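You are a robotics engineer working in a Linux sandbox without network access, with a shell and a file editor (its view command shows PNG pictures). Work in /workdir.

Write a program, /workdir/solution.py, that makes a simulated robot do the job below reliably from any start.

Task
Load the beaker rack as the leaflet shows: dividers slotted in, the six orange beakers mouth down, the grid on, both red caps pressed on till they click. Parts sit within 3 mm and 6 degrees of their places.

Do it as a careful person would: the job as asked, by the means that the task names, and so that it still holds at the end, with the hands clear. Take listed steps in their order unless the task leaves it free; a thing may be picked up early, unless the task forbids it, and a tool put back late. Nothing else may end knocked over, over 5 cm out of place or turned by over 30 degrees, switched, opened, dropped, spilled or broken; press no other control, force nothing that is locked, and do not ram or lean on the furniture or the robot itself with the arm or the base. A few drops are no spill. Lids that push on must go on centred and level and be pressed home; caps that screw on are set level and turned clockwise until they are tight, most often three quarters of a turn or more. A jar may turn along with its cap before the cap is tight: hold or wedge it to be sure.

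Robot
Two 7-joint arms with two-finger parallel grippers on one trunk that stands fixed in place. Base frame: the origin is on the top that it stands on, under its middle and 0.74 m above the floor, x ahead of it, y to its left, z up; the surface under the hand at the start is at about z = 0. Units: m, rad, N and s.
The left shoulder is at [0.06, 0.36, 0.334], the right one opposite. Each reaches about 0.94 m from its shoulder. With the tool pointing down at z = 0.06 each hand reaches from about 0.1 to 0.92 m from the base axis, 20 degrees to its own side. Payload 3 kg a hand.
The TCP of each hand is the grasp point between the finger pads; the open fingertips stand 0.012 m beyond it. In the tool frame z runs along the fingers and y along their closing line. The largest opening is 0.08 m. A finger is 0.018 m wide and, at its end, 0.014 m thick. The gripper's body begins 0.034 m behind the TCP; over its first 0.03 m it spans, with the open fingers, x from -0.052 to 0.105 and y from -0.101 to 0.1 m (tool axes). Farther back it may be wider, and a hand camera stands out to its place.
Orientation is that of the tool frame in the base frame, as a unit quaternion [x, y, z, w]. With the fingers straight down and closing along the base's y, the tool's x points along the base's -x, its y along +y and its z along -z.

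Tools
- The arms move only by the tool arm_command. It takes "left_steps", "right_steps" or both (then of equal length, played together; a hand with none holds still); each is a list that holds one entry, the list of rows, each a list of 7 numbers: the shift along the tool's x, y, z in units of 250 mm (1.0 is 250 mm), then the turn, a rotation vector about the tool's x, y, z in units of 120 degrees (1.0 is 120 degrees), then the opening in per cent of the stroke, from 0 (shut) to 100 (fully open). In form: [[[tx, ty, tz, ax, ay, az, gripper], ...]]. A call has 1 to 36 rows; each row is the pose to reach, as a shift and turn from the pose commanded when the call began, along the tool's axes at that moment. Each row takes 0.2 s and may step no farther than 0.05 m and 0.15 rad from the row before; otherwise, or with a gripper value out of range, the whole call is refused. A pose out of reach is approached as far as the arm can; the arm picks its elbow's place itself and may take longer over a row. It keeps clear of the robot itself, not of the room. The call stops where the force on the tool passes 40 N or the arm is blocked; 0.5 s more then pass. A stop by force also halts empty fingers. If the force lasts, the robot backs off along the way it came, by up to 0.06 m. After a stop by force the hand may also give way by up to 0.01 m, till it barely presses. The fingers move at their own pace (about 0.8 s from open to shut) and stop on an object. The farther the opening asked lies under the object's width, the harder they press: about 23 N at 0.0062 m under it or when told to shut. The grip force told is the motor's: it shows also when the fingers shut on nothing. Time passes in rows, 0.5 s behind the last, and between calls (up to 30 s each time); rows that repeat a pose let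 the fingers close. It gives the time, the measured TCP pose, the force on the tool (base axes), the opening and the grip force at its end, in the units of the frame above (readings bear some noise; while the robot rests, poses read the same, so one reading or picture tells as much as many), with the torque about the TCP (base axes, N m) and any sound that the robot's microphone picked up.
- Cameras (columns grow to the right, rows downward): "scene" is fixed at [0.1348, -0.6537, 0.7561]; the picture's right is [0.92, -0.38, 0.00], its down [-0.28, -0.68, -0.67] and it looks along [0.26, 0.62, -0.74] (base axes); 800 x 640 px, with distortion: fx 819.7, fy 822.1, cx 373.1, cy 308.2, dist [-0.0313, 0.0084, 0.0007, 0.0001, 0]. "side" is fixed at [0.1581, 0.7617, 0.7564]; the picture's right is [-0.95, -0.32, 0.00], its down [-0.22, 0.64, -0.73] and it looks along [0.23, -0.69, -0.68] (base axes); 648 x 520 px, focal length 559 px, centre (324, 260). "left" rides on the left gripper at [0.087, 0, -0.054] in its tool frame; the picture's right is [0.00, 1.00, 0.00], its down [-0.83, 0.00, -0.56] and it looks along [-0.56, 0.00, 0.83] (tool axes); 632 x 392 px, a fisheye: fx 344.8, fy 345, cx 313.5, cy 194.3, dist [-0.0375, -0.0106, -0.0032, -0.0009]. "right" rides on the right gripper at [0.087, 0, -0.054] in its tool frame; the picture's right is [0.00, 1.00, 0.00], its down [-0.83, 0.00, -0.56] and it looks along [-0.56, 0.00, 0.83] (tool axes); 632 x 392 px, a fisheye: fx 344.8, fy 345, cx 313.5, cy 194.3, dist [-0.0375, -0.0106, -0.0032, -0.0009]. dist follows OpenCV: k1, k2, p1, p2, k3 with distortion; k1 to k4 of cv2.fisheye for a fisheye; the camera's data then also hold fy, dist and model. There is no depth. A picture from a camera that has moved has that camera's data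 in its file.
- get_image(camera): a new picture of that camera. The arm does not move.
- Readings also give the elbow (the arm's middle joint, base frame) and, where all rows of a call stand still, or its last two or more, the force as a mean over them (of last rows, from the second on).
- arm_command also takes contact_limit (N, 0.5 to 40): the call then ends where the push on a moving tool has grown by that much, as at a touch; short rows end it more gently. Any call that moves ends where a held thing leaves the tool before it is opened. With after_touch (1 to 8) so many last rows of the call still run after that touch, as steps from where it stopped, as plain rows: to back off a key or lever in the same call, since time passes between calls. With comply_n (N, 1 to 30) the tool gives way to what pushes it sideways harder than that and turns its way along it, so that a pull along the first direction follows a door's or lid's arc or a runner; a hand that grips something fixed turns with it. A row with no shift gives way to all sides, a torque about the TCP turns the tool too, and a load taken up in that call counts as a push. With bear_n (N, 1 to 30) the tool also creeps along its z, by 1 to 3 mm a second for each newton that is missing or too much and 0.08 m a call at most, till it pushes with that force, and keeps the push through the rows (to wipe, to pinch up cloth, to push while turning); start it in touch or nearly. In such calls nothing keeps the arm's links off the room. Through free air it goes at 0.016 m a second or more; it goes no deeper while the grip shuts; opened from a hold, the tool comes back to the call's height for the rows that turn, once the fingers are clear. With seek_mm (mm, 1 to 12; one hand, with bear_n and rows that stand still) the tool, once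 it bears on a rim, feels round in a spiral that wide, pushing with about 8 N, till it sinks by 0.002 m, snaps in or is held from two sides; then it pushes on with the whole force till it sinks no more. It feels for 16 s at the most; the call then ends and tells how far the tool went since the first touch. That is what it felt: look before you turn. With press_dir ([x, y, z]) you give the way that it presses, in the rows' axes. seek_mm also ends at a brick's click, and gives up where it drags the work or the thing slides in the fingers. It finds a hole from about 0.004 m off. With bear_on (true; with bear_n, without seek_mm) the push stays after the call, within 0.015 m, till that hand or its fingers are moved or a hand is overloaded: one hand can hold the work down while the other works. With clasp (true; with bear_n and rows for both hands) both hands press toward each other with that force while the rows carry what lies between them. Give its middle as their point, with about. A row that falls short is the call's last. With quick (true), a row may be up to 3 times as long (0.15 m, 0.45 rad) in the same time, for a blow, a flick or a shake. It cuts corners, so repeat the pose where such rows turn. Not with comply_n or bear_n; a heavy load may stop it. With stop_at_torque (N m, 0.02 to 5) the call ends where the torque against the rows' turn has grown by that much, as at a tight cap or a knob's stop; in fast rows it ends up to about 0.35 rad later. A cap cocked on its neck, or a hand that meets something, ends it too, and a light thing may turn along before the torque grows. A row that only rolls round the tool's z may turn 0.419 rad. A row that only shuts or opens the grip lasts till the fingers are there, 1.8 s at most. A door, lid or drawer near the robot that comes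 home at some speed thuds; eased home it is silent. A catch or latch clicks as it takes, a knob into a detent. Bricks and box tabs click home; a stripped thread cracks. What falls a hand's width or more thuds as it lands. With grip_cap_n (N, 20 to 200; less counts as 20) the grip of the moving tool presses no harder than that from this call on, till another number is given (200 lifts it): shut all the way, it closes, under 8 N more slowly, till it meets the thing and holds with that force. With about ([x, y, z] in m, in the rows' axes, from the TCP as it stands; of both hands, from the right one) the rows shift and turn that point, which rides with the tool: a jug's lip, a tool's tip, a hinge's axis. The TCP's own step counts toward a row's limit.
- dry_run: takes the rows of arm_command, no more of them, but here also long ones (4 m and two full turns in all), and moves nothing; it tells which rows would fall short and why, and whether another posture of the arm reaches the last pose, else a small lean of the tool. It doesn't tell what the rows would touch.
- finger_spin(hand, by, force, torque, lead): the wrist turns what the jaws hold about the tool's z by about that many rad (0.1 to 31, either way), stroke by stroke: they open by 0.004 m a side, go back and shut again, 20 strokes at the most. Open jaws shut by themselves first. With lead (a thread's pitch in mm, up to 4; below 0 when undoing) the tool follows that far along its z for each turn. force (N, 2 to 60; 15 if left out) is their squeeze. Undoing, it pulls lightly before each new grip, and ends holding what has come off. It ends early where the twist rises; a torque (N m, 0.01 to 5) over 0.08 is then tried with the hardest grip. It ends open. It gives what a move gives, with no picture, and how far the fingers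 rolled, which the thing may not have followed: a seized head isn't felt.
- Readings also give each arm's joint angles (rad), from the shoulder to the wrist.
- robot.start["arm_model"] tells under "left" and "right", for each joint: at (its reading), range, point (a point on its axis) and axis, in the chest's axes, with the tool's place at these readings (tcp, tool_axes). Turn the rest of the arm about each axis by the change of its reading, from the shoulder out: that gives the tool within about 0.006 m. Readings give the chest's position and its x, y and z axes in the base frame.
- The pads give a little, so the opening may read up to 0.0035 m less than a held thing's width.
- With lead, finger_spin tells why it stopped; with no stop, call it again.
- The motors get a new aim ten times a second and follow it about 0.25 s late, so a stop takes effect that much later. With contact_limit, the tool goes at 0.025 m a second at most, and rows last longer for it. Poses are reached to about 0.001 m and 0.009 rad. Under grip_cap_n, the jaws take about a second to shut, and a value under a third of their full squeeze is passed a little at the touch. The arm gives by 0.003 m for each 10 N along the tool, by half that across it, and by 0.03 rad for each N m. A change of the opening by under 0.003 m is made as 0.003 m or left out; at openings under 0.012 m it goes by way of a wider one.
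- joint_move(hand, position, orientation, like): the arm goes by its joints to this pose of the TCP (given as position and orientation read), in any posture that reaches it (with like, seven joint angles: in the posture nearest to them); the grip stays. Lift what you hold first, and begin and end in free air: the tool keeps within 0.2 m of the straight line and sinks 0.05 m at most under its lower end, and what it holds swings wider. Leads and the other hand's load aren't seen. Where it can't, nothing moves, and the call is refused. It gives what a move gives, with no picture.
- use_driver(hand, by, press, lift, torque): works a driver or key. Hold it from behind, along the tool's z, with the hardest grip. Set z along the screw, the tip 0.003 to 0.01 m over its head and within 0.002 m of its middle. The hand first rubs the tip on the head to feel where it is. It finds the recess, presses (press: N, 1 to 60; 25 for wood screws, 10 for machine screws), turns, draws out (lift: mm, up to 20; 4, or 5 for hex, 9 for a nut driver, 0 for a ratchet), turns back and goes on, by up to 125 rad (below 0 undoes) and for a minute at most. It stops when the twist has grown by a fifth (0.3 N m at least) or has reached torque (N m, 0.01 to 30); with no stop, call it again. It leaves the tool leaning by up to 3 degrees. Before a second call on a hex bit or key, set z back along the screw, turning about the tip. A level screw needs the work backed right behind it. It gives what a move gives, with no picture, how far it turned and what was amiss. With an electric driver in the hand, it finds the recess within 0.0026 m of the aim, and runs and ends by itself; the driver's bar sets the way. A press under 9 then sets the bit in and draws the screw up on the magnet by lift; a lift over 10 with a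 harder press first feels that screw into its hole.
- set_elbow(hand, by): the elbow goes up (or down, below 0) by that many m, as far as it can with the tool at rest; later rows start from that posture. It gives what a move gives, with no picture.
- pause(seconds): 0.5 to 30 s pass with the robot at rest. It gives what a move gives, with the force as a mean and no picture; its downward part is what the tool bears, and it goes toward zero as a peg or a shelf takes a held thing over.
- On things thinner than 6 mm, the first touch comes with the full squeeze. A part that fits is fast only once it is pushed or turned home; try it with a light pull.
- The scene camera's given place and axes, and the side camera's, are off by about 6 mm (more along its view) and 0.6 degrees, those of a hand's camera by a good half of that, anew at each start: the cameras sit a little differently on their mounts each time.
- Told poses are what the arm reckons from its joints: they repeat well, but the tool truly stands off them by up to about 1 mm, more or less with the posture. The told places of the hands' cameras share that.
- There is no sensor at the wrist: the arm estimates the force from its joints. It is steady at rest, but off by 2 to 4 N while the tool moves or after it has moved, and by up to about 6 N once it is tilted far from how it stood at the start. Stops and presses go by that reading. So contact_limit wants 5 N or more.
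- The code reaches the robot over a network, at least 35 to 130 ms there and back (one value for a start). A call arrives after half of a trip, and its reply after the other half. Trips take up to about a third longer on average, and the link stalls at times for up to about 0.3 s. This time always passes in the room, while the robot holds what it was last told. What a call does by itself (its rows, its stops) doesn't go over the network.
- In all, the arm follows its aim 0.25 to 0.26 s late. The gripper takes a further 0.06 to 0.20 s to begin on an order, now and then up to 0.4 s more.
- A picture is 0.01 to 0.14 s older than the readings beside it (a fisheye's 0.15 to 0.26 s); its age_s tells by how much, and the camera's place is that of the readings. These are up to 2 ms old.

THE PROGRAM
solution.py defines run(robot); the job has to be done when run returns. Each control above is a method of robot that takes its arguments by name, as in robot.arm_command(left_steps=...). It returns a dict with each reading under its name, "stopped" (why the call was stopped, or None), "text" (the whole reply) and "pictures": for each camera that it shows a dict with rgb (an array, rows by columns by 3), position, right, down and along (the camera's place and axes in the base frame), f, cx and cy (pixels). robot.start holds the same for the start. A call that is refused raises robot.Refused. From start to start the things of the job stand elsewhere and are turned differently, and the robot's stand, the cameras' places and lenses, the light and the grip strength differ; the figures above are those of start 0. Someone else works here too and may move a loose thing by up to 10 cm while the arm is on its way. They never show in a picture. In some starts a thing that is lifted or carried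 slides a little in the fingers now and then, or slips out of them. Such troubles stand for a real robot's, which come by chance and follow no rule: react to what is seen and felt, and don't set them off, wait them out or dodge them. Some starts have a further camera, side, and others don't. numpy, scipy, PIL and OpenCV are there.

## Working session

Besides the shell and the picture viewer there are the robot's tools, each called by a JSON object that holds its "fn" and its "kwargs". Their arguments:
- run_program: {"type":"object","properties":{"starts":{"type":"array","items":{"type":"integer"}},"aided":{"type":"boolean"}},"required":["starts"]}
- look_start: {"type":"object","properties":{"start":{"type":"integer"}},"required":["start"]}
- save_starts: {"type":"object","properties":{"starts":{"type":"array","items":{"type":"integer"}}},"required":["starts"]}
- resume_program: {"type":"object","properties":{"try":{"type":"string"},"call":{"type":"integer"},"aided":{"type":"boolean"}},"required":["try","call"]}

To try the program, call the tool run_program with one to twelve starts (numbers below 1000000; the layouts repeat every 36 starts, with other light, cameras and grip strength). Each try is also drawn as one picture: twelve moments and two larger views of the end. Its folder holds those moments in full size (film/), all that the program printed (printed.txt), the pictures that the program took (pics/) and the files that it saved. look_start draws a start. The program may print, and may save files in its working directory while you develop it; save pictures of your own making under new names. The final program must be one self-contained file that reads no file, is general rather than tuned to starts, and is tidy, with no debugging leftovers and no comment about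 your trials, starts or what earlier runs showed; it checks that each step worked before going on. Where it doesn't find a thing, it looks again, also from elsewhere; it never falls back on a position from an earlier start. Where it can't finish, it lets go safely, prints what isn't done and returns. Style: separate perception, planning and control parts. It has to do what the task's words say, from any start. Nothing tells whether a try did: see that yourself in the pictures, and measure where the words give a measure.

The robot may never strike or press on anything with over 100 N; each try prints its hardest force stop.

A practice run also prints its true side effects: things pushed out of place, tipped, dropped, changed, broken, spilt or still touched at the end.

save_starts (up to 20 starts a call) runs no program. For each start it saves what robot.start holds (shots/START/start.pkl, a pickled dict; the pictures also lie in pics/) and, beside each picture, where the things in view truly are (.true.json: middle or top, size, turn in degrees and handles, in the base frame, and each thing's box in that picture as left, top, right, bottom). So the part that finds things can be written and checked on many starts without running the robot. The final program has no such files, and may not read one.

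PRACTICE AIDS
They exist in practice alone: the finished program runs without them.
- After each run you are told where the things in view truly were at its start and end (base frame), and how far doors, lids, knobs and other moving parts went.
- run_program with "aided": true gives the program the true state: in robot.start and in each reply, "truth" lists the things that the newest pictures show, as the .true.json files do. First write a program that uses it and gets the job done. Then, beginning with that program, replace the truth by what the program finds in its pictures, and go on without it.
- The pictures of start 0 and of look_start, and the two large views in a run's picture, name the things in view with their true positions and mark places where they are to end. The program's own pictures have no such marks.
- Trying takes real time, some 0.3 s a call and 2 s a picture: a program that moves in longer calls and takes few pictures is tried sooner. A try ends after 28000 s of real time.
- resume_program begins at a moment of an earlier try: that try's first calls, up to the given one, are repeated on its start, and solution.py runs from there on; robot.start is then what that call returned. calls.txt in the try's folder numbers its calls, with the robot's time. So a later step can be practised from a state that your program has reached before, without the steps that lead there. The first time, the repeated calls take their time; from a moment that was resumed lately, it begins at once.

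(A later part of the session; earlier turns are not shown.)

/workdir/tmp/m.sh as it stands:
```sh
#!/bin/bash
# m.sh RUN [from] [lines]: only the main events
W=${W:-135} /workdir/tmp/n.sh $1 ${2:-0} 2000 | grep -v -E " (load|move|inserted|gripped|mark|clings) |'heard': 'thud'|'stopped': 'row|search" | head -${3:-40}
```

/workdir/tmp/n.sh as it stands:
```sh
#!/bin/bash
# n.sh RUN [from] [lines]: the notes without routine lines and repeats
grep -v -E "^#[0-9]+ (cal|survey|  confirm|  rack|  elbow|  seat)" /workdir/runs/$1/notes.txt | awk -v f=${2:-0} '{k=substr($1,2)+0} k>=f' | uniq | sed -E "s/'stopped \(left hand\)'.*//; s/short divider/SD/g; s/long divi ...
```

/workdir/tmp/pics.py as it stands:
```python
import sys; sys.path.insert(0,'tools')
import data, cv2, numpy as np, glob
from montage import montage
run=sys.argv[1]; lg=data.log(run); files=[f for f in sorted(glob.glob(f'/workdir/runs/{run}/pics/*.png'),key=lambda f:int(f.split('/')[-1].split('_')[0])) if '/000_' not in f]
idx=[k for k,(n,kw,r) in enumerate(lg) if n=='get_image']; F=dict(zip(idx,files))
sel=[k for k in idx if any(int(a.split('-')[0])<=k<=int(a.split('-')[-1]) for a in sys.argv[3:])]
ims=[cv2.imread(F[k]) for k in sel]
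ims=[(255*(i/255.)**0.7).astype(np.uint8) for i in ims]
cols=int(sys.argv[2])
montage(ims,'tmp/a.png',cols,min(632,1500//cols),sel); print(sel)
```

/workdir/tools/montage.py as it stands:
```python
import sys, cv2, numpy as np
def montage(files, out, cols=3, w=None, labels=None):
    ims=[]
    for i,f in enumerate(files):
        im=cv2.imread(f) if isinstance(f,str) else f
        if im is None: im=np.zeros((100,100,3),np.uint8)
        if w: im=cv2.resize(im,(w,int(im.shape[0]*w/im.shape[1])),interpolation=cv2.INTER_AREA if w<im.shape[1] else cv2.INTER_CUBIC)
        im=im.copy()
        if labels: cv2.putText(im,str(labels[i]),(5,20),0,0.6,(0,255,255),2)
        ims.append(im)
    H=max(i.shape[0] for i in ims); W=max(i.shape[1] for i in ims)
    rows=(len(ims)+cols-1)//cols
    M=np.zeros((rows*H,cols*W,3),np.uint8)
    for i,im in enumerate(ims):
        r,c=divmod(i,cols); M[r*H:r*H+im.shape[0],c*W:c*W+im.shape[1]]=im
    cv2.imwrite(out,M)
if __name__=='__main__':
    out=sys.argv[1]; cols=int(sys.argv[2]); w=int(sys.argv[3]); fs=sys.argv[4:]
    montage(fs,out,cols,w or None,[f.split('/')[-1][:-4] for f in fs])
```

{"fn": "run_program", "kwargs": {"starts": [165,168,169,170,171,172,173,174,175,176,177,178], "aided": false}}

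```text
start 165: the program ran to its end; ended at 1148 s after 570 calls; force stops 0; side effects: none; picture: runs/036_start165/film.png
truly, at the start (base frame, m): 
truly, at the end (base frame, m): small blue beaker rack middle [0.272, -0.053, 0.057], turned 12.0 degrees; long divider middle [0.272, -0.054, 0.036], turned 12.0 degrees; short divider middle [0.239, -0.061, 0.036], turned 102.0 degrees; short divider middle [0.305, -0.047, 0.036], turned -78.0 degrees; orange beaker middle [0.346, -0.073, 0.048], turned 130.0 degrees; orange beaker middle [0.331, -0.006, 0.048], turned 127.0 degrees; orange beaker middle [0.199, -0.035, 0.048], turned 77.0 degrees; orange beaker middle [0.265, -0.02, 0.048], turned -10.0 degrees; orange beaker middle [0.279, -0.088, 0.048], turned 40.0 degrees; orange beaker middle [0.213, -0.102, 0.048], turned 25.0 degrees; hold-down grid middle [0.272, -0.053, 0.105], turned -168.0 degrees; red locking cap middle [0.382, -0.03, 0.107], turned 146.0 degrees; red locking cap middle [0.161, -0.077, 0.107], turned -72.0 degrees; bearing ring middle [0.25, 0.495, 0.005], turned 0.0 degrees; spray arm leaflet middle [0.654, 0.72, 0.133], turned -90.0 degrees; steel rinse arm middle [0.36, 0.415, 0.007], turned 0.0 degrees
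The rack is loaded.

start 168: the program ran to its end; ended at 1144 s after 540 calls; force stops 0; side effects: none; picture: runs/036_start168/film.png
truly, at the start (base frame, m): 
truly, at the end (base frame, m): small blue beaker rack middle [0.217, -0.015, 0.057], turned 88.0 degrees; long divider middle [0.218, -0.015, 0.036], turned -92.0 degrees; short divider middle [0.217, -0.049, 0.036], turned -2.0 degrees; short divider middle [0.22, 0.019, 0.036], turned -2.0 degrees; orange beaker middle [0.248, -0.083, 0.049], turned -118.0 degrees; orange beaker middle [0.252, -0.016, 0.049], turned 92.0 degrees; orange beaker middle [0.182, -0.081, 0.047], turned -81.0 degrees; orange beaker middle [0.186, 0.054, 0.047], turned 163.0 degrees; orange beaker middle [0.184, -0.013, 0.047], turned 117.0 degrees; orange beaker middle [0.254, 0.051, 0.049], turned -46.0 degrees; hold-down grid middle [0.215, -0.016, 0.105], turned 88.0 degrees; red locking cap middle [0.22, 0.098, 0.107], turned -14.0 degrees; red locking cap middle [0.211, -0.128, 0.107], turned 88.0 degrees; spacer sleeve middle [0.315, 0.545, 0.015], turned 0.0 degrees; black thumb nut middle [0.373, 0.545, 0.009], turned 0.0 degrees; knurled brass nozzle middle [0.431, 0.545, 0.02], turned 0.0 degrees
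The rack is loaded.

start 169: the program ran to its end; ended at 1055 s after 494 calls; force stops 0; side effects: none; picture: runs/036_start169/film.png
truly, at the start (base frame, m): 
truly, at the end (base frame, m): small blue beaker rack middle [0.211, 0.016, 0.057], turned -43.0 degrees; long divider middle [0.212, 0.016, 0.036], turned -43.0 degrees; short divider middle [0.237, -0.007, 0.036], turned -133.0 degrees; short divider middle [0.187, 0.039, 0.035], turned -133.0 degrees; orange beaker middle [0.185, 0.087, 0.047], turned -29.0 degrees; orange beaker middle [0.234, 0.04, 0.048], turned -170.0 degrees; orange beaker middle [0.188, -0.009, 0.047], turned 173.0 degrees; orange beaker middle [0.139, 0.038, 0.046], turned 141.0 degrees; orange beaker middle [0.236, -0.055, 0.048], turned -56.0 degrees; orange beaker middle [0.284, -0.006, 0.049], turned -68.0 degrees; hold-down grid middle [0.21, 0.016, 0.105], turned 137.0 degrees; red locking cap middle [0.128, 0.093, 0.105], turned 18.0 degrees; red locking cap middle [0.292, -0.062, 0.109], turned 108.0 degrees; spacer sleeve middle [0.315, 0.545, 0.015], turned 0.0 degrees; black thumb nut middle [0.373, 0.545, 0.009], turned 0.0 degrees; knurled brass nozzle middle [0.431, 0.545, 0.02], turned 0.0 degrees
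The rack is loaded.

start 170: the program ran to its end; ended at 1041 s after 494 calls; force stops 0; side effects: none; picture: runs/036_start170/film.png
truly, at the start (base frame, m): 
truly, at the end (base frame, m): small blue beaker rack middle [0.215, 0.007, 0.057], turned -80.0 degrees; long divider middle [0.215, 0.007, 0.036], turned -80.0 degrees; short divider middle [0.222, -0.026, 0.036], turned -169.0 degrees; short divider middle [0.21, 0.04, 0.036], turned 10.0 degrees; orange beaker middle [0.249, 0.012, 0.049], turned 36.0 degrees; orange beaker middle [0.169, 0.068, 0.046], turned -38.0 degrees; orange beaker middle [0.182, 0.001, 0.047], turned -18.0 degrees; orange beaker middle [0.236, 0.08, 0.048], turned -163.0 degrees; orange beaker middle [0.26, -0.053, 0.049], turned 107.0 degrees; orange beaker middle [0.194, -0.065, 0.047], turned -22.0 degrees; hold-down grid middle [0.213, 0.008, 0.105], turned -80.0 degrees; red locking cap middle [0.234, -0.104, 0.107], turned 99.0 degrees; red locking cap middle [0.193, 0.118, 0.106], turned -118.0 degrees; spacer sleeve middle [0.315, 0.545, 0.015], turned 0.0 degrees; black thumb nut middle [0.373, 0.545, 0.009], turned 0.0 degrees; knurled brass nozzle middle [0.431, 0.545, 0.02], turned 0.0 degrees
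The rack is loaded.

start 171: the program ran to its end; ended at 2782 s after 1310 calls; force stops 0; side effects: none; picture: runs/036_start171/film.png
truly, at the start (base frame, m): small blue beaker rack middle [0.228, -0.017, 0.057], turned -127.0 degrees; long divider middle [0.335, 0.178, 0.036], turned 0.0 degrees; short divider middle [0.335, 0.23, 0.036], turned 0.0 degrees; short divider middle [0.335, 0.282, 0.036], turned 0.0 degrees; orange beaker middle [0.175, -0.241, 0.04], turned -27.0 degrees; orange beaker middle [0.265, -0.248, 0.04], turned 22.0 degrees; orange beaker middle [0.352, -0.216, 0.04], turned 7.0 degrees; orange beaker middle [0.36, -0.341, 0.04], turned 7.0 degrees; orange beaker middle [0.479, -0.174, 0.04], turned -29.0 degrees; orange beaker middle [0.504, -0.331, 0.04], turned -8.0 degrees; hold-down grid middle [0.482, 0.033, 0.014], turned -88.0 degrees; red locking cap middle [0.529, 0.238, 0.01], turned 97.0 degrees; red locking cap middle [0.35, 0.362, 0.01], turned -176.0 degrees; beaker rack leaflet middle [0.66, -0.041, 0.133], turned -89.0 degrees
truly, at the end (base frame, m): small blue beaker rack middle [0.226, -0.016, 0.057], turned -127.0 degrees; long divider middle [0.227, -0.016, 0.036], turned 53.0 degrees; short divider middle [0.206, -0.043, 0.036], turned -37.0 degrees; short divider middle [0.247, 0.012, 0.037], turned -36.0 degrees; orange beaker middle [0.2, 0.005, 0.047], turned -84.0 degrees; orange beaker middle [0.265, -0.248, 0.04], turned 22.0 degrees; orange beaker middle [0.239, 0.058, 0.048], turned 60.0 degrees; orange beaker middle [0.253, -0.035, 0.049], turned 52.0 degrees; orange beaker middle [0.157, -0.049, 0.046], turned -41.0 degrees; orange beaker middle [0.212, -0.089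, 0.048], turned 138.0 degrees; hold-down grid middle [0.482, 0.033, 0.014], turned -88.0 degrees; red locking cap middle [0.529, 0.238, 0.01], turned 97.0 degrees; red locking cap middle [0.35, 0.362, 0.01], turned -176.0 degrees; spacer sleeve middle [0.315, 0.545, 0.015], turned 0.0 degrees; black thumb nut middle [0.373, 0.545, 0.009], turned 0.0 degrees; knurled brass nozzle middle [0.431, 0.545, 0.02], turned 0.0 degrees
Stopped: the beaker is lost.
Not done: 2 x beaker not in place; 1 x grid not in place; 2 x cap not in place

start 172: the program ran to its end; ended at 1228 s after 589 calls; force stops 0; side effects: none; picture: runs/036_start172/film.png
truly, at the start (base frame, m): 
truly, at the end (base frame, m): small blue beaker rack middle [0.18, -0.025, 0.056], turned -76.0 degrees; long divider middle [0.18, -0.024, 0.035], turned -76.0 degrees; short divider middle [0.189, -0.058, 0.035], turned 14.0 degrees; short divider middle [0.172, 0.008, 0.035], turned 14.0 degrees; orange beaker middle [0.146, -0.034, 0.046], turned -66.0 degrees; orange beaker middle [0.13, 0.033, 0.046], turned -67.0 degrees; orange beaker middle [0.213, -0.017, 0.048], turned -20.0 degrees; orange beaker middle [0.197, 0.049, 0.047], turned 80.0 degrees; orange beaker middle [0.229, -0.082, 0.048], turned 62.0 degrees; orange beaker middle [0.164, -0.099, 0.047], turned 104.0 degrees; hold-down grid middle [0.179, -0.025, 0.104], turned 104.0 degrees; red locking cap middle [0.151, 0.085, 0.105], turned 100.0 degrees; red locking cap middle [0.206, -0.134, 0.107], turned 66.0 degrees; spacer sleeve middle [0.315, 0.545, 0.015], turned 0.0 degrees; black thumb nut middle [0.373, 0.545, 0.009], turned 0.0 degrees; grey wash arm middle [0.255, 0.77, 0.011],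 turned -90.0 degrees
The rack is loaded.

start 173: the program ran to its end; ended at 1066 s after 503 calls; force stops 0; side effects: none; picture: runs/036_start173/film.png
truly, at the start (base frame, m): 
truly, at the end (base frame, m): small blue beaker rack middle [0.239, 0.056, 0.057], turned 135.0 degrees; long divider middle [0.239, 0.056, 0.036], turned -45.0 degrees; short divider middle [0.263, 0.031, 0.036], turned -135.0 degrees; short divider middle [0.216, 0.08, 0.036], turned -135.0 degrees; orange beaker middle [0.311, 0.032, 0.048], turned 52.0 degrees; orange beaker middle [0.263, 0.081, 0.048], turned 165.0 degrees; orange beaker middle [0.215, 0.031, 0.048], turned 27.0 degrees; orange beaker middle [0.263, -0.016, 0.048], turned 107.0 degrees; orange beaker middle [0.215, 0.129, 0.048], turned -72.0 degrees; orange beaker middle [0.167, 0.08, 0.048], turned 59.0 degrees; hold-down grid middle [0.239, 0.056, 0.105], turned -45.0 degrees; red locking cap middle [0.159, 0.135, 0.107], turned -8.0 degrees; red locking cap middle [0.319, -0.024, 0.107], turned 163.0 degrees; spacer sleeve middle [0.315, 0.595, 0.015], turned 0.0 degrees; black thumb nut middle [0.373, 0.595, 0.009], turned 0.0 degrees; knurled brass nozzle middle [0.431, 0.595, 0.02], turned 0.0 degrees
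The rack is loaded.

start 174: the program ran to its end; ended at 1222 s after 582 calls; force stops 0; side effects: none; picture: runs/036_start174/film.png
truly, at the start (base frame, m): 
truly, at the end (base frame, m): 
The rack is loaded.

start 175: the program ran to its end; ended at 1159 s after 546 calls; force stops 0; side effects: none; picture: runs/036_start175/film.png
truly, at the start (base frame, m): 
truly, at the end (base frame, m): small blue beaker rack middle [0.274, -0.052, 0.057], turned 5.0 degrees; long divider middle [0.274, -0.052, 0.036], turned -175.0 degrees; short divider middle [0.307, -0.05, 0.036], turned -85.0 degrees; short divider middle [0.239, -0.056, 0.036], turned -85.0 degrees; orange beaker middle [0.209, -0.092, 0.048], turned 127.0 degrees; orange beaker middle [0.203, -0.025, 0.048], turned 30.0 degrees; orange beaker middle [0.275, -0.086, 0.048], turned 156.0 degrees; orange beaker middle [0.27, -0.019, 0.048], turned 132.0 degrees; orange beaker middle [0.345, -0.08, 0.048], turned 152.0 degrees; orange beaker middle [0.339, -0.012, 0.048], turned 140.0 degrees; hold-down grid middle [0.273, -0.052, 0.105], turned 5.0 degrees; red locking cap middle [0.161, -0.063, 0.107], turned 179.0 degrees; red locking cap middle [0.386, -0.042, 0.107], turned 17.0 degrees; spacer sleeve middle [0.315, 0.545, 0.015], turned 0.0 degrees; black thumb nut middle [0.373, 0.545, 0.009], turned 0.0 degrees; knurled brass nozzle middle [0.431, 0.545, 0.02], turned 0.0 degrees
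The rack is loaded.

start 176: the program ran to its end; ended at 1183 s after 597 calls; force stops 0; side effects: none; picture: runs/036_start176/film.png
truly, at the start (base frame, m): 
truly, at the end (base frame, m): small blue beaker rack middle [0.229, -0.199, 0.057], turned 106.0 degrees; long divider middle [0.23, -0.199, 0.036], turned 105.0 degrees; short divider middle [0.239, -0.232, 0.036], turned 15.0 degrees; short divider middle [0.22, -0.166, 0.036], turned 15.0 degrees; orange beaker middle [0.216, -0.273, 0.048], turned 123.0 degrees; orange beaker middle [0.263, -0.191, 0.048], turned -161.0 degrees; orange beaker middle [0.281, -0.256, 0.048], turned -25.0 degrees; orange beaker middle [0.244, -0.125, 0.048], turned -3.0 degrees; orange beaker middle [0.179, -0.142, 0.048], turned 130.0 degrees; orange beaker middle [0.197, -0.209, 0.048], turned 71.0 degrees; hold-down grid middle [0.23, -0.2, 0.105], turned -74.0 degrees; red locking cap middle [0.26, -0.308, 0.107], turned -155.0 degrees; red locking cap middle [0.199, -0.09, 0.107], turned 6.0 degrees; grey wash arm middle [0.255, 0.57, 0.011], turned -90.0 degrees; spray arm leaflet middle [0.654, 0.57, 0.133], turned -90.0 degrees
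The rack is loaded.

start 177: the program ran to its end; ended at 1053 s after 515 calls; force stops 0; side effects: none; picture: runs/036_start177/film.png
truly, at the start (base frame, m): 
truly, at the end (base frame, m): small blue beaker rack middle [0.263, -0.031, 0.057], turned 64.0 degrees; long divider middle [0.263, -0.031, 0.036], turned -116.0 degrees; short divider middle [0.248, -0.062, 0.036], turned -26.0 degrees; short divider middle [0.278, -0.001, 0.036], turned -26.0 degrees; orange beaker middle [0.203, -0.078, 0.048], turned -110.0 degrees; orange beaker middle [0.263, 0.045, 0.048], turned -162.0 degrees; orange beaker middle [0.263, -0.108, 0.048], turned -36.0 degrees; orange beaker middle [0.232, -0.016, 0.048], turned 106.0 degrees; orange beaker middle [0.293, -0.047, 0.048], turned -94.0 degrees; orange beaker middle [0.324, 0.016, 0.048], turned -139.0 degrees; hold-down grid middle [0.263, -0.032, 0.105], turned 64.0 degrees; red locking cap middle [0.214, -0.133, 0.107], turned 156.0 degrees; red locking cap middle [0.313, 0.07, 0.107], turned 13.0 degrees; knurled brass nozzle middle [0.431, 0.545, 0.02], turned 0.0 degrees; grey wash arm middle [0.255, 0.77, 0.011], turned -90.0 degrees; bearing ring middle [0.25, 0.545, 0.005], turned 0.0 degrees
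The rack is loaded.

start 178: the program ran to its end; ended at 1029 s after 515 calls; force stops 0; side effects: none; picture: runs/036_start178/film.png
truly, at the start (base frame, m): 
truly, at the end (base frame, m): small blue beaker rack middle [0.263, -0.232, 0.057], turned -103.0 degrees; long divider middle [0.263, -0.232, 0.036], turned 77.0 degrees; short divider middle [0.271, -0.199, 0.036], turned -13.0 degrees; short divider middle [0.256, -0.265, 0.036], turned -13.0 degrees; orange beaker middle [0.247, -0.158, 0.048], turned -153.0 degrees; orange beaker middle [0.214, -0.29, 0.048], turned 100.0 degrees; orange beaker middle [0.282, -0.306, 0.048], turned 43.0 degrees; orange beaker middle [0.229, -0.224, 0.048], turned 76.0 degrees; orange beaker middle [0.312, -0.173, 0.048], turned -34.0 degrees; orange beaker middle [0.297, -0.239, 0.048], turned 55.0 degrees; hold-down grid middle [0.264, -0.232, 0.105], turned -103.0 degrees; red locking cap middle [0.238, -0.342, 0.107], turned 135.0 degrees; red locking cap middle [0.289, -0.122, 0.107], turned -116.0 degrees; spray arm leaflet middle [0.654, 0.57, 0.133], turned -90.0 degrees
The rack is loaded.
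```

```bash
cd /workdir; for d in runs/035_* runs/036_*; do echo "== ${d#runs/}: $(grep -c SETBACK $d/notes.txt) setbacks, $(grep -c snap $d/notes.txt) snaps, $(grep -c thud $d/notes.txt) thuds, $(grep -c straighten $d/notes.txt) straight"; [ $d != runs/036_start171 ] && grep -E "SETBACK|REFUSED|drag" $d/notes.txt | cut -c1-130; done
```

```text
== 035_start144: 0 setbacks, 2 snaps, 0 thuds, 0 straight
== 035_start147: 1 setbacks, 2 snaps, 0 thuds, 0 straight
#416 SETBACK the grid is lost [425.2  30.3 114.5]
== 035_start150: 0 setbacks, 2 snaps, 0 thuds, 0 straight
== 035_start151: 0 setbacks, 2 snaps, 0 thuds, 0 straight
== 035_start155: 3 setbacks, 2 snaps, 1 thuds, 0 straight
#74 SETBACK the long divider is lost [295.7 -89.3 203.3]
#294 SETBACK the beaker is lost [ 263.6 -395.3  110.3]
#328 SETBACK the beaker is lost [ 177.6 -440.3  188. ]
== 035_start156: 0 setbacks, 2 snaps, 0 thuds, 0 straight
== 035_start158: 4 setbacks, 2 snaps, 0 thuds, 5 straight
#186 SETBACK the beaker does not go in [227.7  10.7 140. ]
#336 SETBACK the beaker is lost [158.2 -53.6 180.4]
#394 SETBACK the beaker is lost [227.4 -42.4 168.9]
#464 SETBACK the beaker is lost [174.5 -73.3 225.8]
== 035_start159: 1 setbacks, 2 snaps, 0 thuds, 1 straight
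#464 SETBACK the grid does not go in [273.8   8.2 130.6]
== 035_start160: 3 setbacks, 2 snaps, 0 thuds, 1 straight
#111 SETBACK the short divider met something over the rack [ 242.  -141.4  118.2]
#131 SETBACK the short divider does not go in [ 243.6 -138.7  100.8]
#373 SETBACK the beaker is lost [ 474.7 -417.   110.6]
== 035_start161: 2 setbacks, 2 snaps, 0 thuds, 0 straight
#113 SETBACK the short divider does not go in [218.6 -20.4  81.8]
#167 SETBACK the short divider does not go in [286.1 -12.9 101.5]
== 035_start163: 1 setbacks, 2 snaps, 1 thuds, 0 straight
#481 SETBACK the cap is lost [554.  374.8 169.6]
== 035_start164: 3 setbacks, 2 snaps, 2 thuds, 0 straight
#77 SETBACK the long divider is lost [337.4 155.4 227.9]
#231 SETBACK the short divider is lost [316.8 182.  207.2]
#343 SETBACK the beaker is lost [ 177.4 -243.6  110.3]
== 036_start165: 0 setbacks, 2 snaps, 0 thuds, 1 straight
== 036_start168: 1 setbacks, 2 snaps, 0 thuds, 0 straight
#436 SETBACK the cap is lost [205.4 164.5  51.1]
== 036_start169: 0 setbacks, 2 snaps, 0 thuds, 0 straight
== 036_start170: 0 setbacks, 2 snaps, 0 thuds, 0 straight
== 036_start171: 15 setbacks, 0 snaps, 0 thuds, 1 straight
== 036_start172: 1 setbacks, 2 snaps, 0 thuds, 0 straight
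#214 SETBACK the beaker is lost [ 224.5 -337.7  111.7]
== 036_start173: 0 setbacks, 2 snaps, 0 thuds, 0 straight
== 036_start174: 1 setbacks, 2 snaps, 1 thuds, 0 straight
#324 SETBACK the beaker is lost [ 457.6 -310.4  226.1]
== 036_start175: 1 setbacks, 2 snaps, 0 thuds, 0 straight
#63 SETBACK the long divider is lost [332.4 177.2 201. ]
== 036_start176: 1 setbacks, 2 snaps, 0 thuds, 0 straight
#495 SETBACK the cap is lost [417.  869.9 172.8]
== 036_start177: 0 setbacks, 2 snaps, 0 thuds, 0 straight
== 036_start178: 0 setbacks, 2 snaps, 0 thuds, 0 straight
```

```bash
cd /workdir; tmp/m.sh 036_start171 160 110
```

```text
#170 pick right beaker(0.1748 -0.2407 -0.0007 y0.0 l0.3 s0.98) moved [-0.4 0.0 -0.8 0.2 -0.0 0.0] grip [0.0 0.0 81.0 -0.0 -136.0 -0.0]
#206 straighten 3 60
#213 pick right beaker(0.1979 0.0038 0.0074 y53.1 l0.1 s0.73) moved [0.3 0.1 -0.0 -0.0 -0.0 0.0] grip [0.0 0.0 74.0 0.0 180.0 0.0]
#245 pick left beaker(0.3602 -0.3414 -0.0007 y-0.0 l0.2 s1.00) moved [1.0 -0.1 -0.0 -0.0 -0.0 0.0] grip [0.0 0.0 74.0 -0.0 -172.0 -0.0]
#279 pick left beaker(0.3522 -0.2160 -0.0007 y-0.0 l0.0 s0.98) moved [0.2 0.6 0.2 0.2 0.0 -0.0] grip [0.0 0.0 74.0 0.0 180.0 0.0]
#316 pick right beaker(0.5039 -0.3307 -0.0008 y-0.0 l0.3 s1.00) moved [-0.6 1.6 1.6 0.4 0.2 0.0] grip [0.0 0.0 74.0 0.0 180.0 0.0]
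#349 pick right beaker(0.4783 -0.1734 -0.0012 y-0.0 l0.2 s1.00) moved [-0.6 0.2 0.2 0.2 0.2 -0.0] grip [0.0 0.0 74.0 0.0 180.0 0.0]
#377 SETBACK the beaker is lost [168.6 -52.8 182.2]
#392 suspect beaker(0.2941 0.1554 0.0484 y-86.1 l87.2 s0.28) 156
#392 suspect beaker(0.1809 -0.0144 0.0403 y61.0 l87.4 s0.19) 232
#392 suspect beaker(0.1771 -0.0112 0.0330 y67.1 l71.0 s0.18) 213
#392 suspect beaker(0.3321 0.1859 0.0396 y-31.4 l81.0 s0.19) 139
#405 suspect beaker(0.1586 -0.0495 0.0055 y-15.9 l1.5 s0.79) 247
#416   close beaker(0.1586 -0.0488 0.0059 y13.0 l1.3 s0.98) 132
#416 suspect beaker(0.3579 0.2107 0.0418 y-23.6 l103.7 s0.39) 188
#416 suspect beaker(0.1993 -0.0763 0.0341 y-31.6 l65.0 s0.24) 210
#416 suspect beaker(0.3122 0.2036 0.0321 y135.0 l72.1 s0.11) 180
#428 pick left beaker(0.1586 -0.0491 0.0060 y13.0 l1.3 s0.78) moved [-0.0 -0.3 0.0 -0.3 0.0 0.0] grip [0.0 0.0 81.0 0.0 180.0 0.0]
#461 SETBACK the beaker is lost [167.4 -50.  182.8]
#476 suspect beaker(0.1586 -0.0503 0.0056 y24.2 l2.2 s0.77) 247
#486   close beaker(0.1583 -0.0514 0.0059 y0.4 l1.6 s0.78) 180
#486 suspect beaker(0.1237 -0.0319 0.0253 y150.7 l62.4 s0.18) 213
#486 suspect beaker(0.1300 -0.0365 0.0365 y150.7 l65.4 s0.17) 224
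#486 suspect beaker(0.2935 0.1727 0.0547 y-175.9 l93.3 s0.19) 120
#496 pick left beaker(0.1581 -0.0516 0.0058 y0.4 l1.6 s0.73) moved [-0.2 -0.2 -0.1 -0.1 -0.0 0.0] grip [0.0 0.0 81.0 0.0 180.0 0.0]
#528 SETBACK the beaker is lost [168.1 -50.  182.3]
#543 suspect beaker(0.1577 -0.0499 0.0057 y25.7 l1.3 s0.85) 248
#553   close beaker(0.1581 -0.0501 0.0061 y12.9 l1.3 s0.81) 181
#553 suspect beaker(0.1398 -0.1022 0.0663 y-101.3 l104.8 s0.17) 254
#563 pick left beaker(0.1581 -0.0502 0.0059 y12.9 l1.4 s0.82) moved [-0.0 -0.1 -0.2 -0.1 -0.0 0.0] grip [0.0 0.0 81.0 0.0 180.0 0.0]
#596 SETBACK the beaker is lost [167.4 -50.  182.5]
#611 suspect beaker(0.1578 -0.0496 0.0057 y4.6 l1.1 s0.81) 245
#622   close beaker(0.1587 -0.0497 0.0058 y-1.2 l1.8 s0.78) 188
#622 suspect beaker(0.1577 -0.0498 0.0057 y-4.3 l1.0 s0.81) 248
#622 suspect beaker(0.3746 0.1686 0.0534 y-12.8 l108.7 s0.16) 122
#632 pick left beaker(0.1583 -0.0501 0.0058 y-1.2 l1.5 s0.76) moved [-0.4 -0.3 0.1 -0.2 0.2 0.0] grip [0.0 0.0 81.0 0.0 180.0 0.0]
#661 SETBACK the beaker is lost [167.5 -50.  182.6]
#676 suspect beaker(0.1591 -0.0498 0.0058 y2.7 l1.9 s0.80) 248
#686   close beaker(0.1589 -0.0498 0.0059 y1.5 l1.8 s0.78) 195
#686 suspect beaker(0.2930 0.1918 0.0429 y-171.0 l92.4 s0.23) 171
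#686 suspect beaker(0.1293 -0.0771 0.0321 y-136.4 l80.9 s0.20) 200
#686 suspect beaker(0.2926 0.2001 0.0377 y-177.3 l88.5 s0.20) 172
#696 pick left beaker(0.1586 -0.0502 0.0059 y1.5 l1.5 s0.77) moved [-0.3 -0.4 -0.0 -0.2 0.3 0.0] grip [0.0 0.0 81.0 0.0 180.0 0.0]
#729 SETBACK the beaker is lost [167.4 -49.7 182.8]
#744 suspect beaker(0.1582 -0.0503 0.0056 y15.3 l1.6 s0.82) 246
#755   close beaker(0.1585 -0.0510 0.0060 y-2.6 l1.6 s0.80) 191
#755 suspect beaker(0.1318 -0.0584 0.0562 y-162.6 l96.3 s0.17) 208
#755 suspect beaker(0.3023 0.1915 0.0287 y166.1 l71.2 s0.19) 122
#765 pick left beaker(0.1580 -0.0513 0.0060 y-2.6 l1.4 s0.72) moved [-0.5 -0.4 0.0 -0.1 0.1 0.0] grip [0.0 0.0 81.0 0.0 180.0 0.0]
#794 SETBACK the beaker is lost [167.4 -50.1 182.4]
#809 suspect beaker(0.1576 -0.0499 0.0055 y15.5 l0.9 s0.83) 240
#819   close beaker(0.1586 -0.0502 0.0061 y2.1 l1.8 s0.80) 177
#819 suspect beaker(0.2053 -0.0600 0.0347 y-12.5 l57.7 s0.25) 214
#819 suspect beaker(0.3173 0.1473 0.0845 y-134.2 l137.9 s0.15) 96
#829 pick left beaker(0.1583 -0.0502 0.0058 y2.1 l1.6 s0.75) moved [-0.3 0.0 -0.3 -0.1 0.2 0.0] grip [0.0 0.0 81.0 0.0 180.0 0.0]
#865 SETBACK the beaker is lost [168.  -50.5 182.2]
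#880 suspect beaker(0.1578 -0.0494 0.0057 y18.8 l1.3 s0.77) 244
#891   close beaker(0.1590 -0.0507 0.0061 y-20.5 l2.3 s0.73) 198
#891 suspect beaker(0.1909 -0.0631 0.0188 y-22.4 l34.6 s0.40) 210
#891 suspect beaker(0.3031 0.1709 0.0340 y-86.7 l89.6 s0.33) 117
#891 suspect beaker(0.3034 0.1585 0.0635 y-157.7 l115.8 s0.08) 108
#900 pick left beaker(0.1585 -0.0508 0.0060 y-20.5 l2.0 s0.73) moved [-0.4 -0.3 -0.1 -0.0 0.3 0.0] grip [0.0 0.0 81.0 0.0 180.0 0.0]
#930 SETBACK the beaker is lost [167.4 -50.5 182.7]
#945 suspect beaker(0.1580 -0.0507 0.0058 y9.2 l1.6 s0.76) 247
#956   close beaker(0.1583 -0.0507 0.0061 y7.4 l1.9 s0.80) 194
#956 suspect beaker(0.1255 -0.0325 0.0267 y149.9 l56.4 s0.16) 239
#956 suspect beaker(0.3731 0.1834 0.0421 y6.6 l85.5 s0.17) 120
#956 suspect beaker(0.3100 0.2055 0.0255 y139.4 l59.7 s0.13) 120
#966 pick left beaker(0.1578 -0.0514 0.0060 y7.4 l1.5 s0.75) moved [-0.5 -0.6 -0.1 -0.3 0.4 0.0] grip [0.0 0.0 81.0 0.0 180.0 0.0]
#999 SETBACK the beaker is lost [168.2 -50.2 182.4]
#1014 suspect beaker(0.1576 -0.0504 0.0057 y-14.5 l0.8 s0.82) 242
#1024   close beaker(0.1590 -0.0501 0.0060 y-0.1 l1.9 s0.80) 180
#1024 suspect beaker(0.1758 -0.0647 0.0633 y-37.5 l121.4 s0.17) 236
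#1024 suspect beaker(0.3737 0.1844 0.0404 y3.8 l87.1 s0.17) 118
#1033 pick left beaker(0.1584 -0.0505 0.0059 y-0.1 l1.6 s0.76) moved [-0.6 -0.4 -0.1 -0.3 0.3 0.0] grip [0.0 0.0 81.0 0.0 180.0 0.0]
#1061 SETBACK the beaker is lost [167.5 -50.5 182.6]
#1076 suspect beaker(0.1583 -0.0500 0.0057 y10.8 l1.9 s0.79) 248
#1087   close beaker(0.1584 -0.0505 0.0062 y-0.7 l1.7 s0.75) 195
#1087 suspect beaker(0.2937 0.1731 0.0545 y-175.5 l94.2 s0.19) 122
#1087 suspect beaker(0.3003 0.1792 0.0331 y167.1 l67.9 s0.19) 123
#1097 pick left beaker(0.1579 -0.0506 0.0058 y-0.7 l1.6 s0.78) moved [-0.5 -0.1 -0.3 -0.0 0.2 0.0] grip [0.0 0.0 81.0 0.0 180.0 0.0]
#1127 SETBACK the beaker is lost [167.6 -50.3 182.5]
#1142 suspect beaker(0.1577 -0.0489 0.0058 y31.9 l1.5 s0.80) 246
#1153   close beaker(0.1582 -0.0496 0.0060 y10.4 l1.4 s0.79) 189
#1153 suspect beaker(0.2852 0.2286 0.0256 y164.5 l76.0 s0.34) 107
#1153 suspect beaker(0.1762 -0.0648 0.0667 y-36.4 l122.2 s0.17) 240
#1153 suspect beaker(0.3410 0.1825 0.0273 y-52.4 l81.6 s0.15) 109
#1163 pick left beaker(0.1578 -0.0501 0.0059 y10.4 l1.3 s0.75) moved [-0.4 -0.4 -0.0 -0.3 0.1 0.0] grip [0.0 0.0 81.0 0.0 180.0 0.0]
#1198 SETBACK the beaker is lost [167.7 -49.8 182.6]
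#1213 suspect beaker(0.1568 -0.0506 0.0056 y21.8 l0.7 s0.80) 241
#1223   close beaker(0.1579 -0.0511 0.0060 y0.0 l1.4 s0.78) 180
#1223 suspect beaker(0.1568 -0.0506 0.0056 y19.9 l0.7 s0.80) 241
#1223 suspect beaker(0.3031 0.1729 0.0307 y-86.9 l88.0 s0.34) 111
#1223 suspect beaker(0.2822 0.1732 0.0486 y-169.4 l99.5 s0.19) 102
#1233 pick left beaker(0.1574 -0.0510 0.0058 y0.0 l1.4 s0.78) moved [-0.5 0.1 -0.2 -0.0 0.0 0.0] grip [0.0 0.0 81.0 0.0 180.0 0.0]
#1265 SETBACK the beaker is lost [167.8 -49.9 182.8]
#1280 suspect beaker(0.1588 -0.0497 0.0058 y6.9 l1.9 s0.83) 246
#1290   close beaker(0.1588 -0.0499 0.0061 y0.3 l1.9 s0.83) 193
#1290 suspect beaker(0.1309 -0.0748 0.0369 y-136.8 l83.3 s0.22) 212
#1290 suspect beaker(0.2873 0.1894 0.0443 y177.4 l84.7 s0.23) 167
#1290 suspect beaker(0.2924 0.2003 0.0377 y-176.6 l88.9 s0.22) 174
#1299 pick left beaker(0.1579 -0.0503 0.0057 y0.3 l1.4 s0.71) moved [-0.9 -0.4 -0.3 -0.2 0.5 0.0] grip [0.0 0.0 81.0 0.0 180.0 0.0]
#1307 SETBACK the beaker is lost [155.8 -50.5 190.4]
#1310 wall 2810 cpu 459
```

View /workdir/runs/036_start171/film.png

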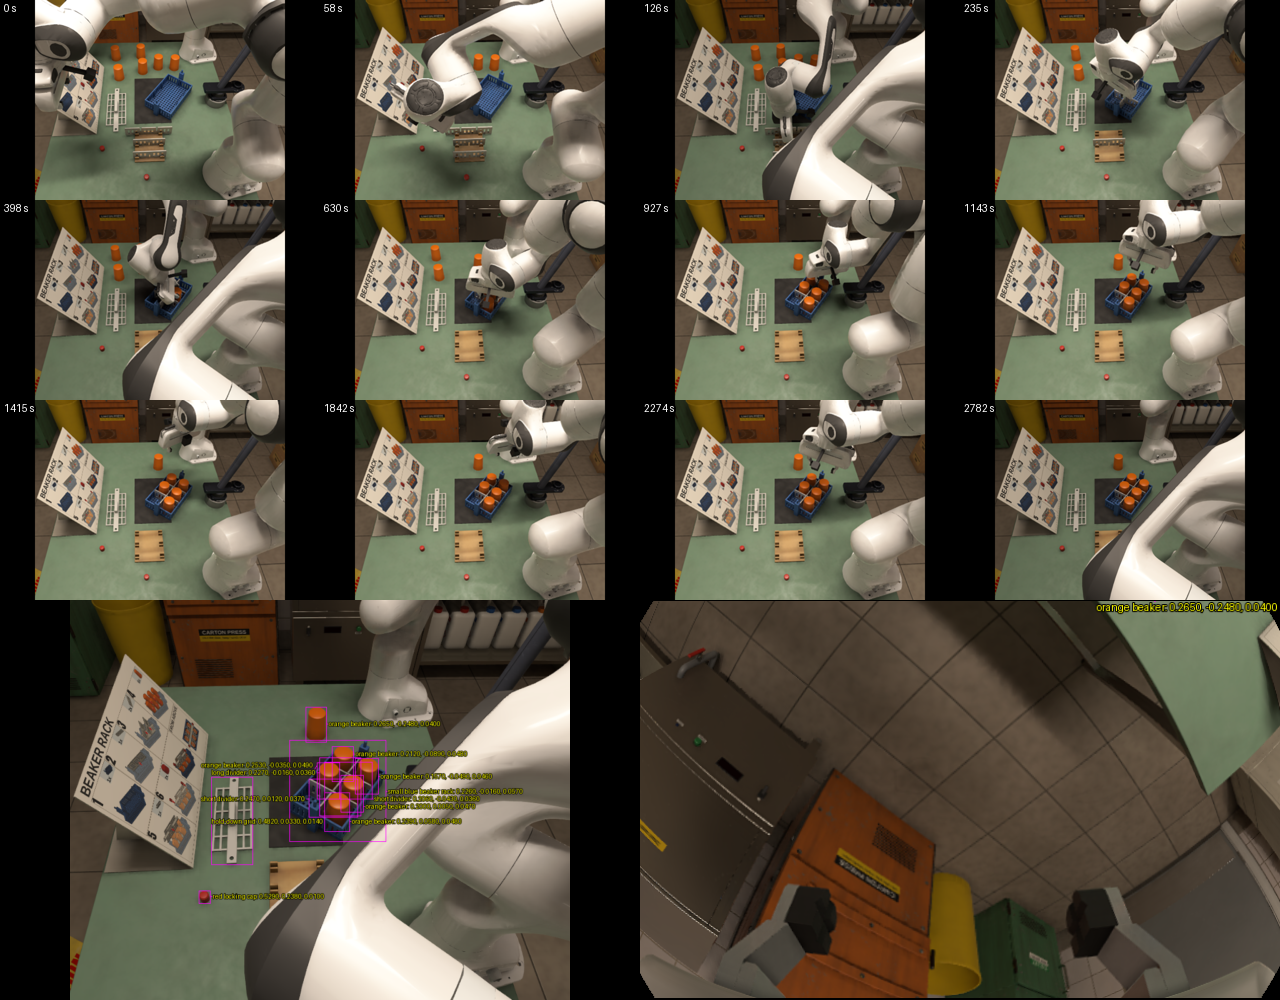

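```bash
cd /workdir; export PYTHONPATH=$PYTHONPATH:/workdir:/workdir/tools OMP_NUM_THREADS=1 OPENBLAS_NUM_THREADS=1; awk -F'[# ]' '$2>=349 && $2<=462' runs/036_start171/notes.txt | grep -v suspect | cut -c1-150; grep -E " seat 7" runs/036_start171/notes.txt | cut -c1-100; echo; awk -F'[# ]' '$2>=320 && $2<=470' runs/035_start158/notes.txt | grep -E "seat|SETB|straigh|rack|close" | cut -c1-130; python3 tmp/pics.py 036_start171 3 368-377 450-461; cat tools/state.py
```

```text
#349 pick right beaker(0.4783 -0.1734 -0.0012 y-0.0 l0.2 s1.00) moved [-0.6 0.2 0.2 0.2 0.2 -0.0] grip [0.0 0.0 74.0 0.0 180.0 0.0]
#352   confirm 82 1 [-0.1 0.2 0.9 0.1 0.0 0.0]
#354   confirm 82 1 [-0.0 -0.3 0.9 0.1 0.1 0.0]
#355 gripped 0.0473 19.3
#359   load 63 0.7 [0.1 -0.0 0.7 0.0 0.8 -0.0] 1.5
#359   rack 503 0.8 [-0.3 0.0 -0.0 -0.0 0.0 0.0]
#361   load 64 0.81 [0.2 0.0 0.8 0.0 1.3 -0.0] 3.2
#361   rack 901 0.77 [0.0 -0.1 -0.0 -0.0 0.0 0.0]
#364 inserted right False [-0.3 -0.1 1.0 -0.0 -0.0 -0.1] [-1.4, 1.0, -0.7]
#368   clings 0.26 65
#377   rack 1156 0.53 [-0.4 0.9 0.0 0.0 -0.0 -0.3]
#377   seat 7 203 0.43 [-0.2 1.0 -0.0 -0.1 -0.1 0.0]
#377 SETBACK the beaker is lost [168.6 -52.8 182.2]
#392   rack 2374 0.61 [0.1 0.2 0.0 -0.0 0.0 0.2]
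#392 search [158.3 -49.7  30. ] beaker(0.2646 -0.2478 -0.0002 y-0.0 l0.2 s0.94)
#405   rack 2492 0.64 [0.2 -0.1 0.0 -0.0 -0.0 -0.0]
#416   close beaker(0.1586 -0.0488 0.0059 y13.0 l1.3 s0.98) 132
#416 search [200.   0.  30.] beaker(0.2646 -0.2478 -0.0002 y-0.0 l0.2 s0.94) beaker(0.1586 -0.0488 0.0059 y13.0 l1.3 s0.98)
#416 move 5.33 place
#425   elbow [ 0.9 -0.3  0.4  2.6  0.1  0.8 -0.1] [ 1.3 -0.2  0.   2.6 -0.   0.8  0. ] 0.002208 0.01626
#428 pick left beaker(0.1586 -0.0491 0.0060 y13.0 l1.3 s0.78) moved [-0.0 -0.3 0.0 -0.3 0.0 0.0] grip [0.0 0.0 81.0 0.0 180.0 0.0]
#431   confirm 56 0.89 [0.6 0.2 0.2 -0.0 0.0 0.0]
#433   confirm 52 0.85 [0.8 -0.1 -0.1 -0.0 0.0 0.0]
#434 gripped 0.0466 19.6
#438   elbow [ 1.8 -0.3 -0.4  2.6 -0.2  0.8 -3. ] [ 1.3 -0.2  0.   2.6  0.   0.8 -3.2] 0.002624 0.02957
#440   rack 507 0.61 [0.2 -0.1 0.0 -0.0 0.0 0.5]
#442   rack 904 0.51 [-0.4 0.1 0.0 0.0 -0.0 -0.3]
#447 inserted left False [0.2 0.1 0.9 0.1 -0.0 0.1] [-1.7, -1.4, -3.3]
#451   clings 0.21 68
#461   rack 1215 0.54 [0.3 -0.2 0.0 0.0 -0.0 -0.1]
#461   seat 7 207 0.51 [-3.0 1.0 -0.1 -0.0 -0.0 0.0]
#461 SETBACK the beaker is lost [167.4 -50.  182.8]
#377   seat 7 203 0.43 [-0.2 1.0 -0.0 -0.1 -0.1 0.0]
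#461   seat 7 207 0.51 [-3.0 1.0 -0.1 -0.0 -0.0 0.0]
#528   seat 7 210 0.48 [-1.8 1.4 -0.0 -0.1 -0.0 -0.0]
#596   seat 7 210 0.49 [-1.6 1.8 -0.1 -0.1 -0.0 -0.0]
#661   seat 7 210 0.52 [-1.4 1.5 -0.1 -0.1 -0.0 -0.0]
#729   seat 7 209 0.53 [-1.9 1.1 -0.1 -0.1 -0.1 0.0]
#794   seat 7 210 0.47 [-1.7 1.2 -0.1 -0.1 -0.0 0.0]
#865   seat 7 210 0.52 [-1.6 1.9 -0.1 -0.1 -0.0 -0.0]
#930   seat 7 207 0.51 [-3.0 1.4 -0.1 -0.1 -0.0 -0.0]
#999   seat 7 210 0.51 [-1.9 1.4 -0.1 -0.1 -0.0 -0.0]
#1061   seat 7 209 0.5 [-2.2 1.5 -0.1 -0.1 -0.1 0.0]
#1127   seat 7 209 0.51 [-1.8 1.9 -0.1 -0.0 -0.0 0.0]
#1198   seat 7 207 0.5 [-2.7 1.5 -0.1 -0.0 -0.1 0.0]
#1265   seat 7 208 0.47 [-1.8 1.9 -0.1 -0.0 -0.0 0.0]

#336   rack 1403 0.56 [0.0 0.4 0.0 0.0 -0.0 0.2]
#336   seat 8 182 0.51 [-2.0 1.3 -0.1 -0.0 -0.0 -0.0]
#336 SETBACK the beaker is lost [158.2 -53.6 180.4]
#350   rack 3020 0.7 [-0.1 -0.1 0.0 -0.0 0.0 -0.0]
#360   close beaker(0.1764 -0.0718 0.0063 y-28.4 l1.8 s0.77) 183
#377   rack 582 0.86 [0.3 -0.2 -0.0 -0.0 0.0 -0.1]
#379   rack 992 0.86 [0.0 -0.0 -0.0 0.0 -0.0 0.0]
#394   rack 1337 0.62 [-0.2 0.3 0.0 0.0 -0.0 0.4]
#394   seat 8 182 0.52 [-1.8 0.8 -0.1 0.0 -0.1 -0.0]
#394 SETBACK the beaker is lost [227.4 -42.4 168.9]
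#408   rack 3031 0.69 [-0.1 -0.1 0.0 -0.0 0.0 -0.3]
#419   close beaker(0.1767 -0.0727 0.0062 y-24.0 l2.2 s0.78) 179
#437   rack 659 0.88 [0.1 -0.5 -0.0 -0.0 0.0 -0.1]
#439   rack 1186 0.84 [-0.1 0.3 -0.0 -0.0 0.0 -0.0]
#457   rack 1402 0.55 [0.1 0.2 0.0 0.0 -0.0 0.3]
#457   seat 8 183 0.58 [-1.9 -0.7 -0.1 0.0 -0.1 -0.0]
#457   seat 3 163 0.77 [-1.5 -0.0 0.0 -0.0 -0.0 -0.0]
#457   seat 7 180 0.47 [-1.2 -0.0 -0.0 -0.0 -0.1 -0.0]
#457 straighten 8 60
#464 SETBACK the beaker is lost [174.5 -73.3 225.8]
[368, 371, 374, 377, 451, 454, 458, 461]
import pickle, lib_built as L
def load(name, call=None):
    if call is None: s=pickle.load(open(f'/workdir/tmp/state_{name}.pkl','rb'))
    else:
        S=pickle.load(open(f'/workdir/runs/{name}/states.pkl','rb')); s=S[max(k for k in S if k<=call)]
    S={x.name:x for x in (L.RACK,L.STAND,L.LEAFLET,*L.ORDER)}
    T=lambda t:L.Thing(S[t[0]],t[1])
    arms={side:L.Arm(s['start'],side) for side in L.SIDES}
    b=L.Bench(L.fixed_solids([a.shoulder for a in arms.values()]))
    b.table,b.bare,b.leaflets,b.rack,b.stand,b.loose=s['table'],s['bare'],[T(t) for t in s['leaflets']],T(s['rack']),T(s['stand']),[T(t) for t in s['loose']]
    b.seated={L.PLACES[k]:v for k,v in s['seated'].items()}; b.unknown_height=0
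    P=L.Planner(arms,b); P.shunned=s['shunned']
    return b,arms,P,s
```

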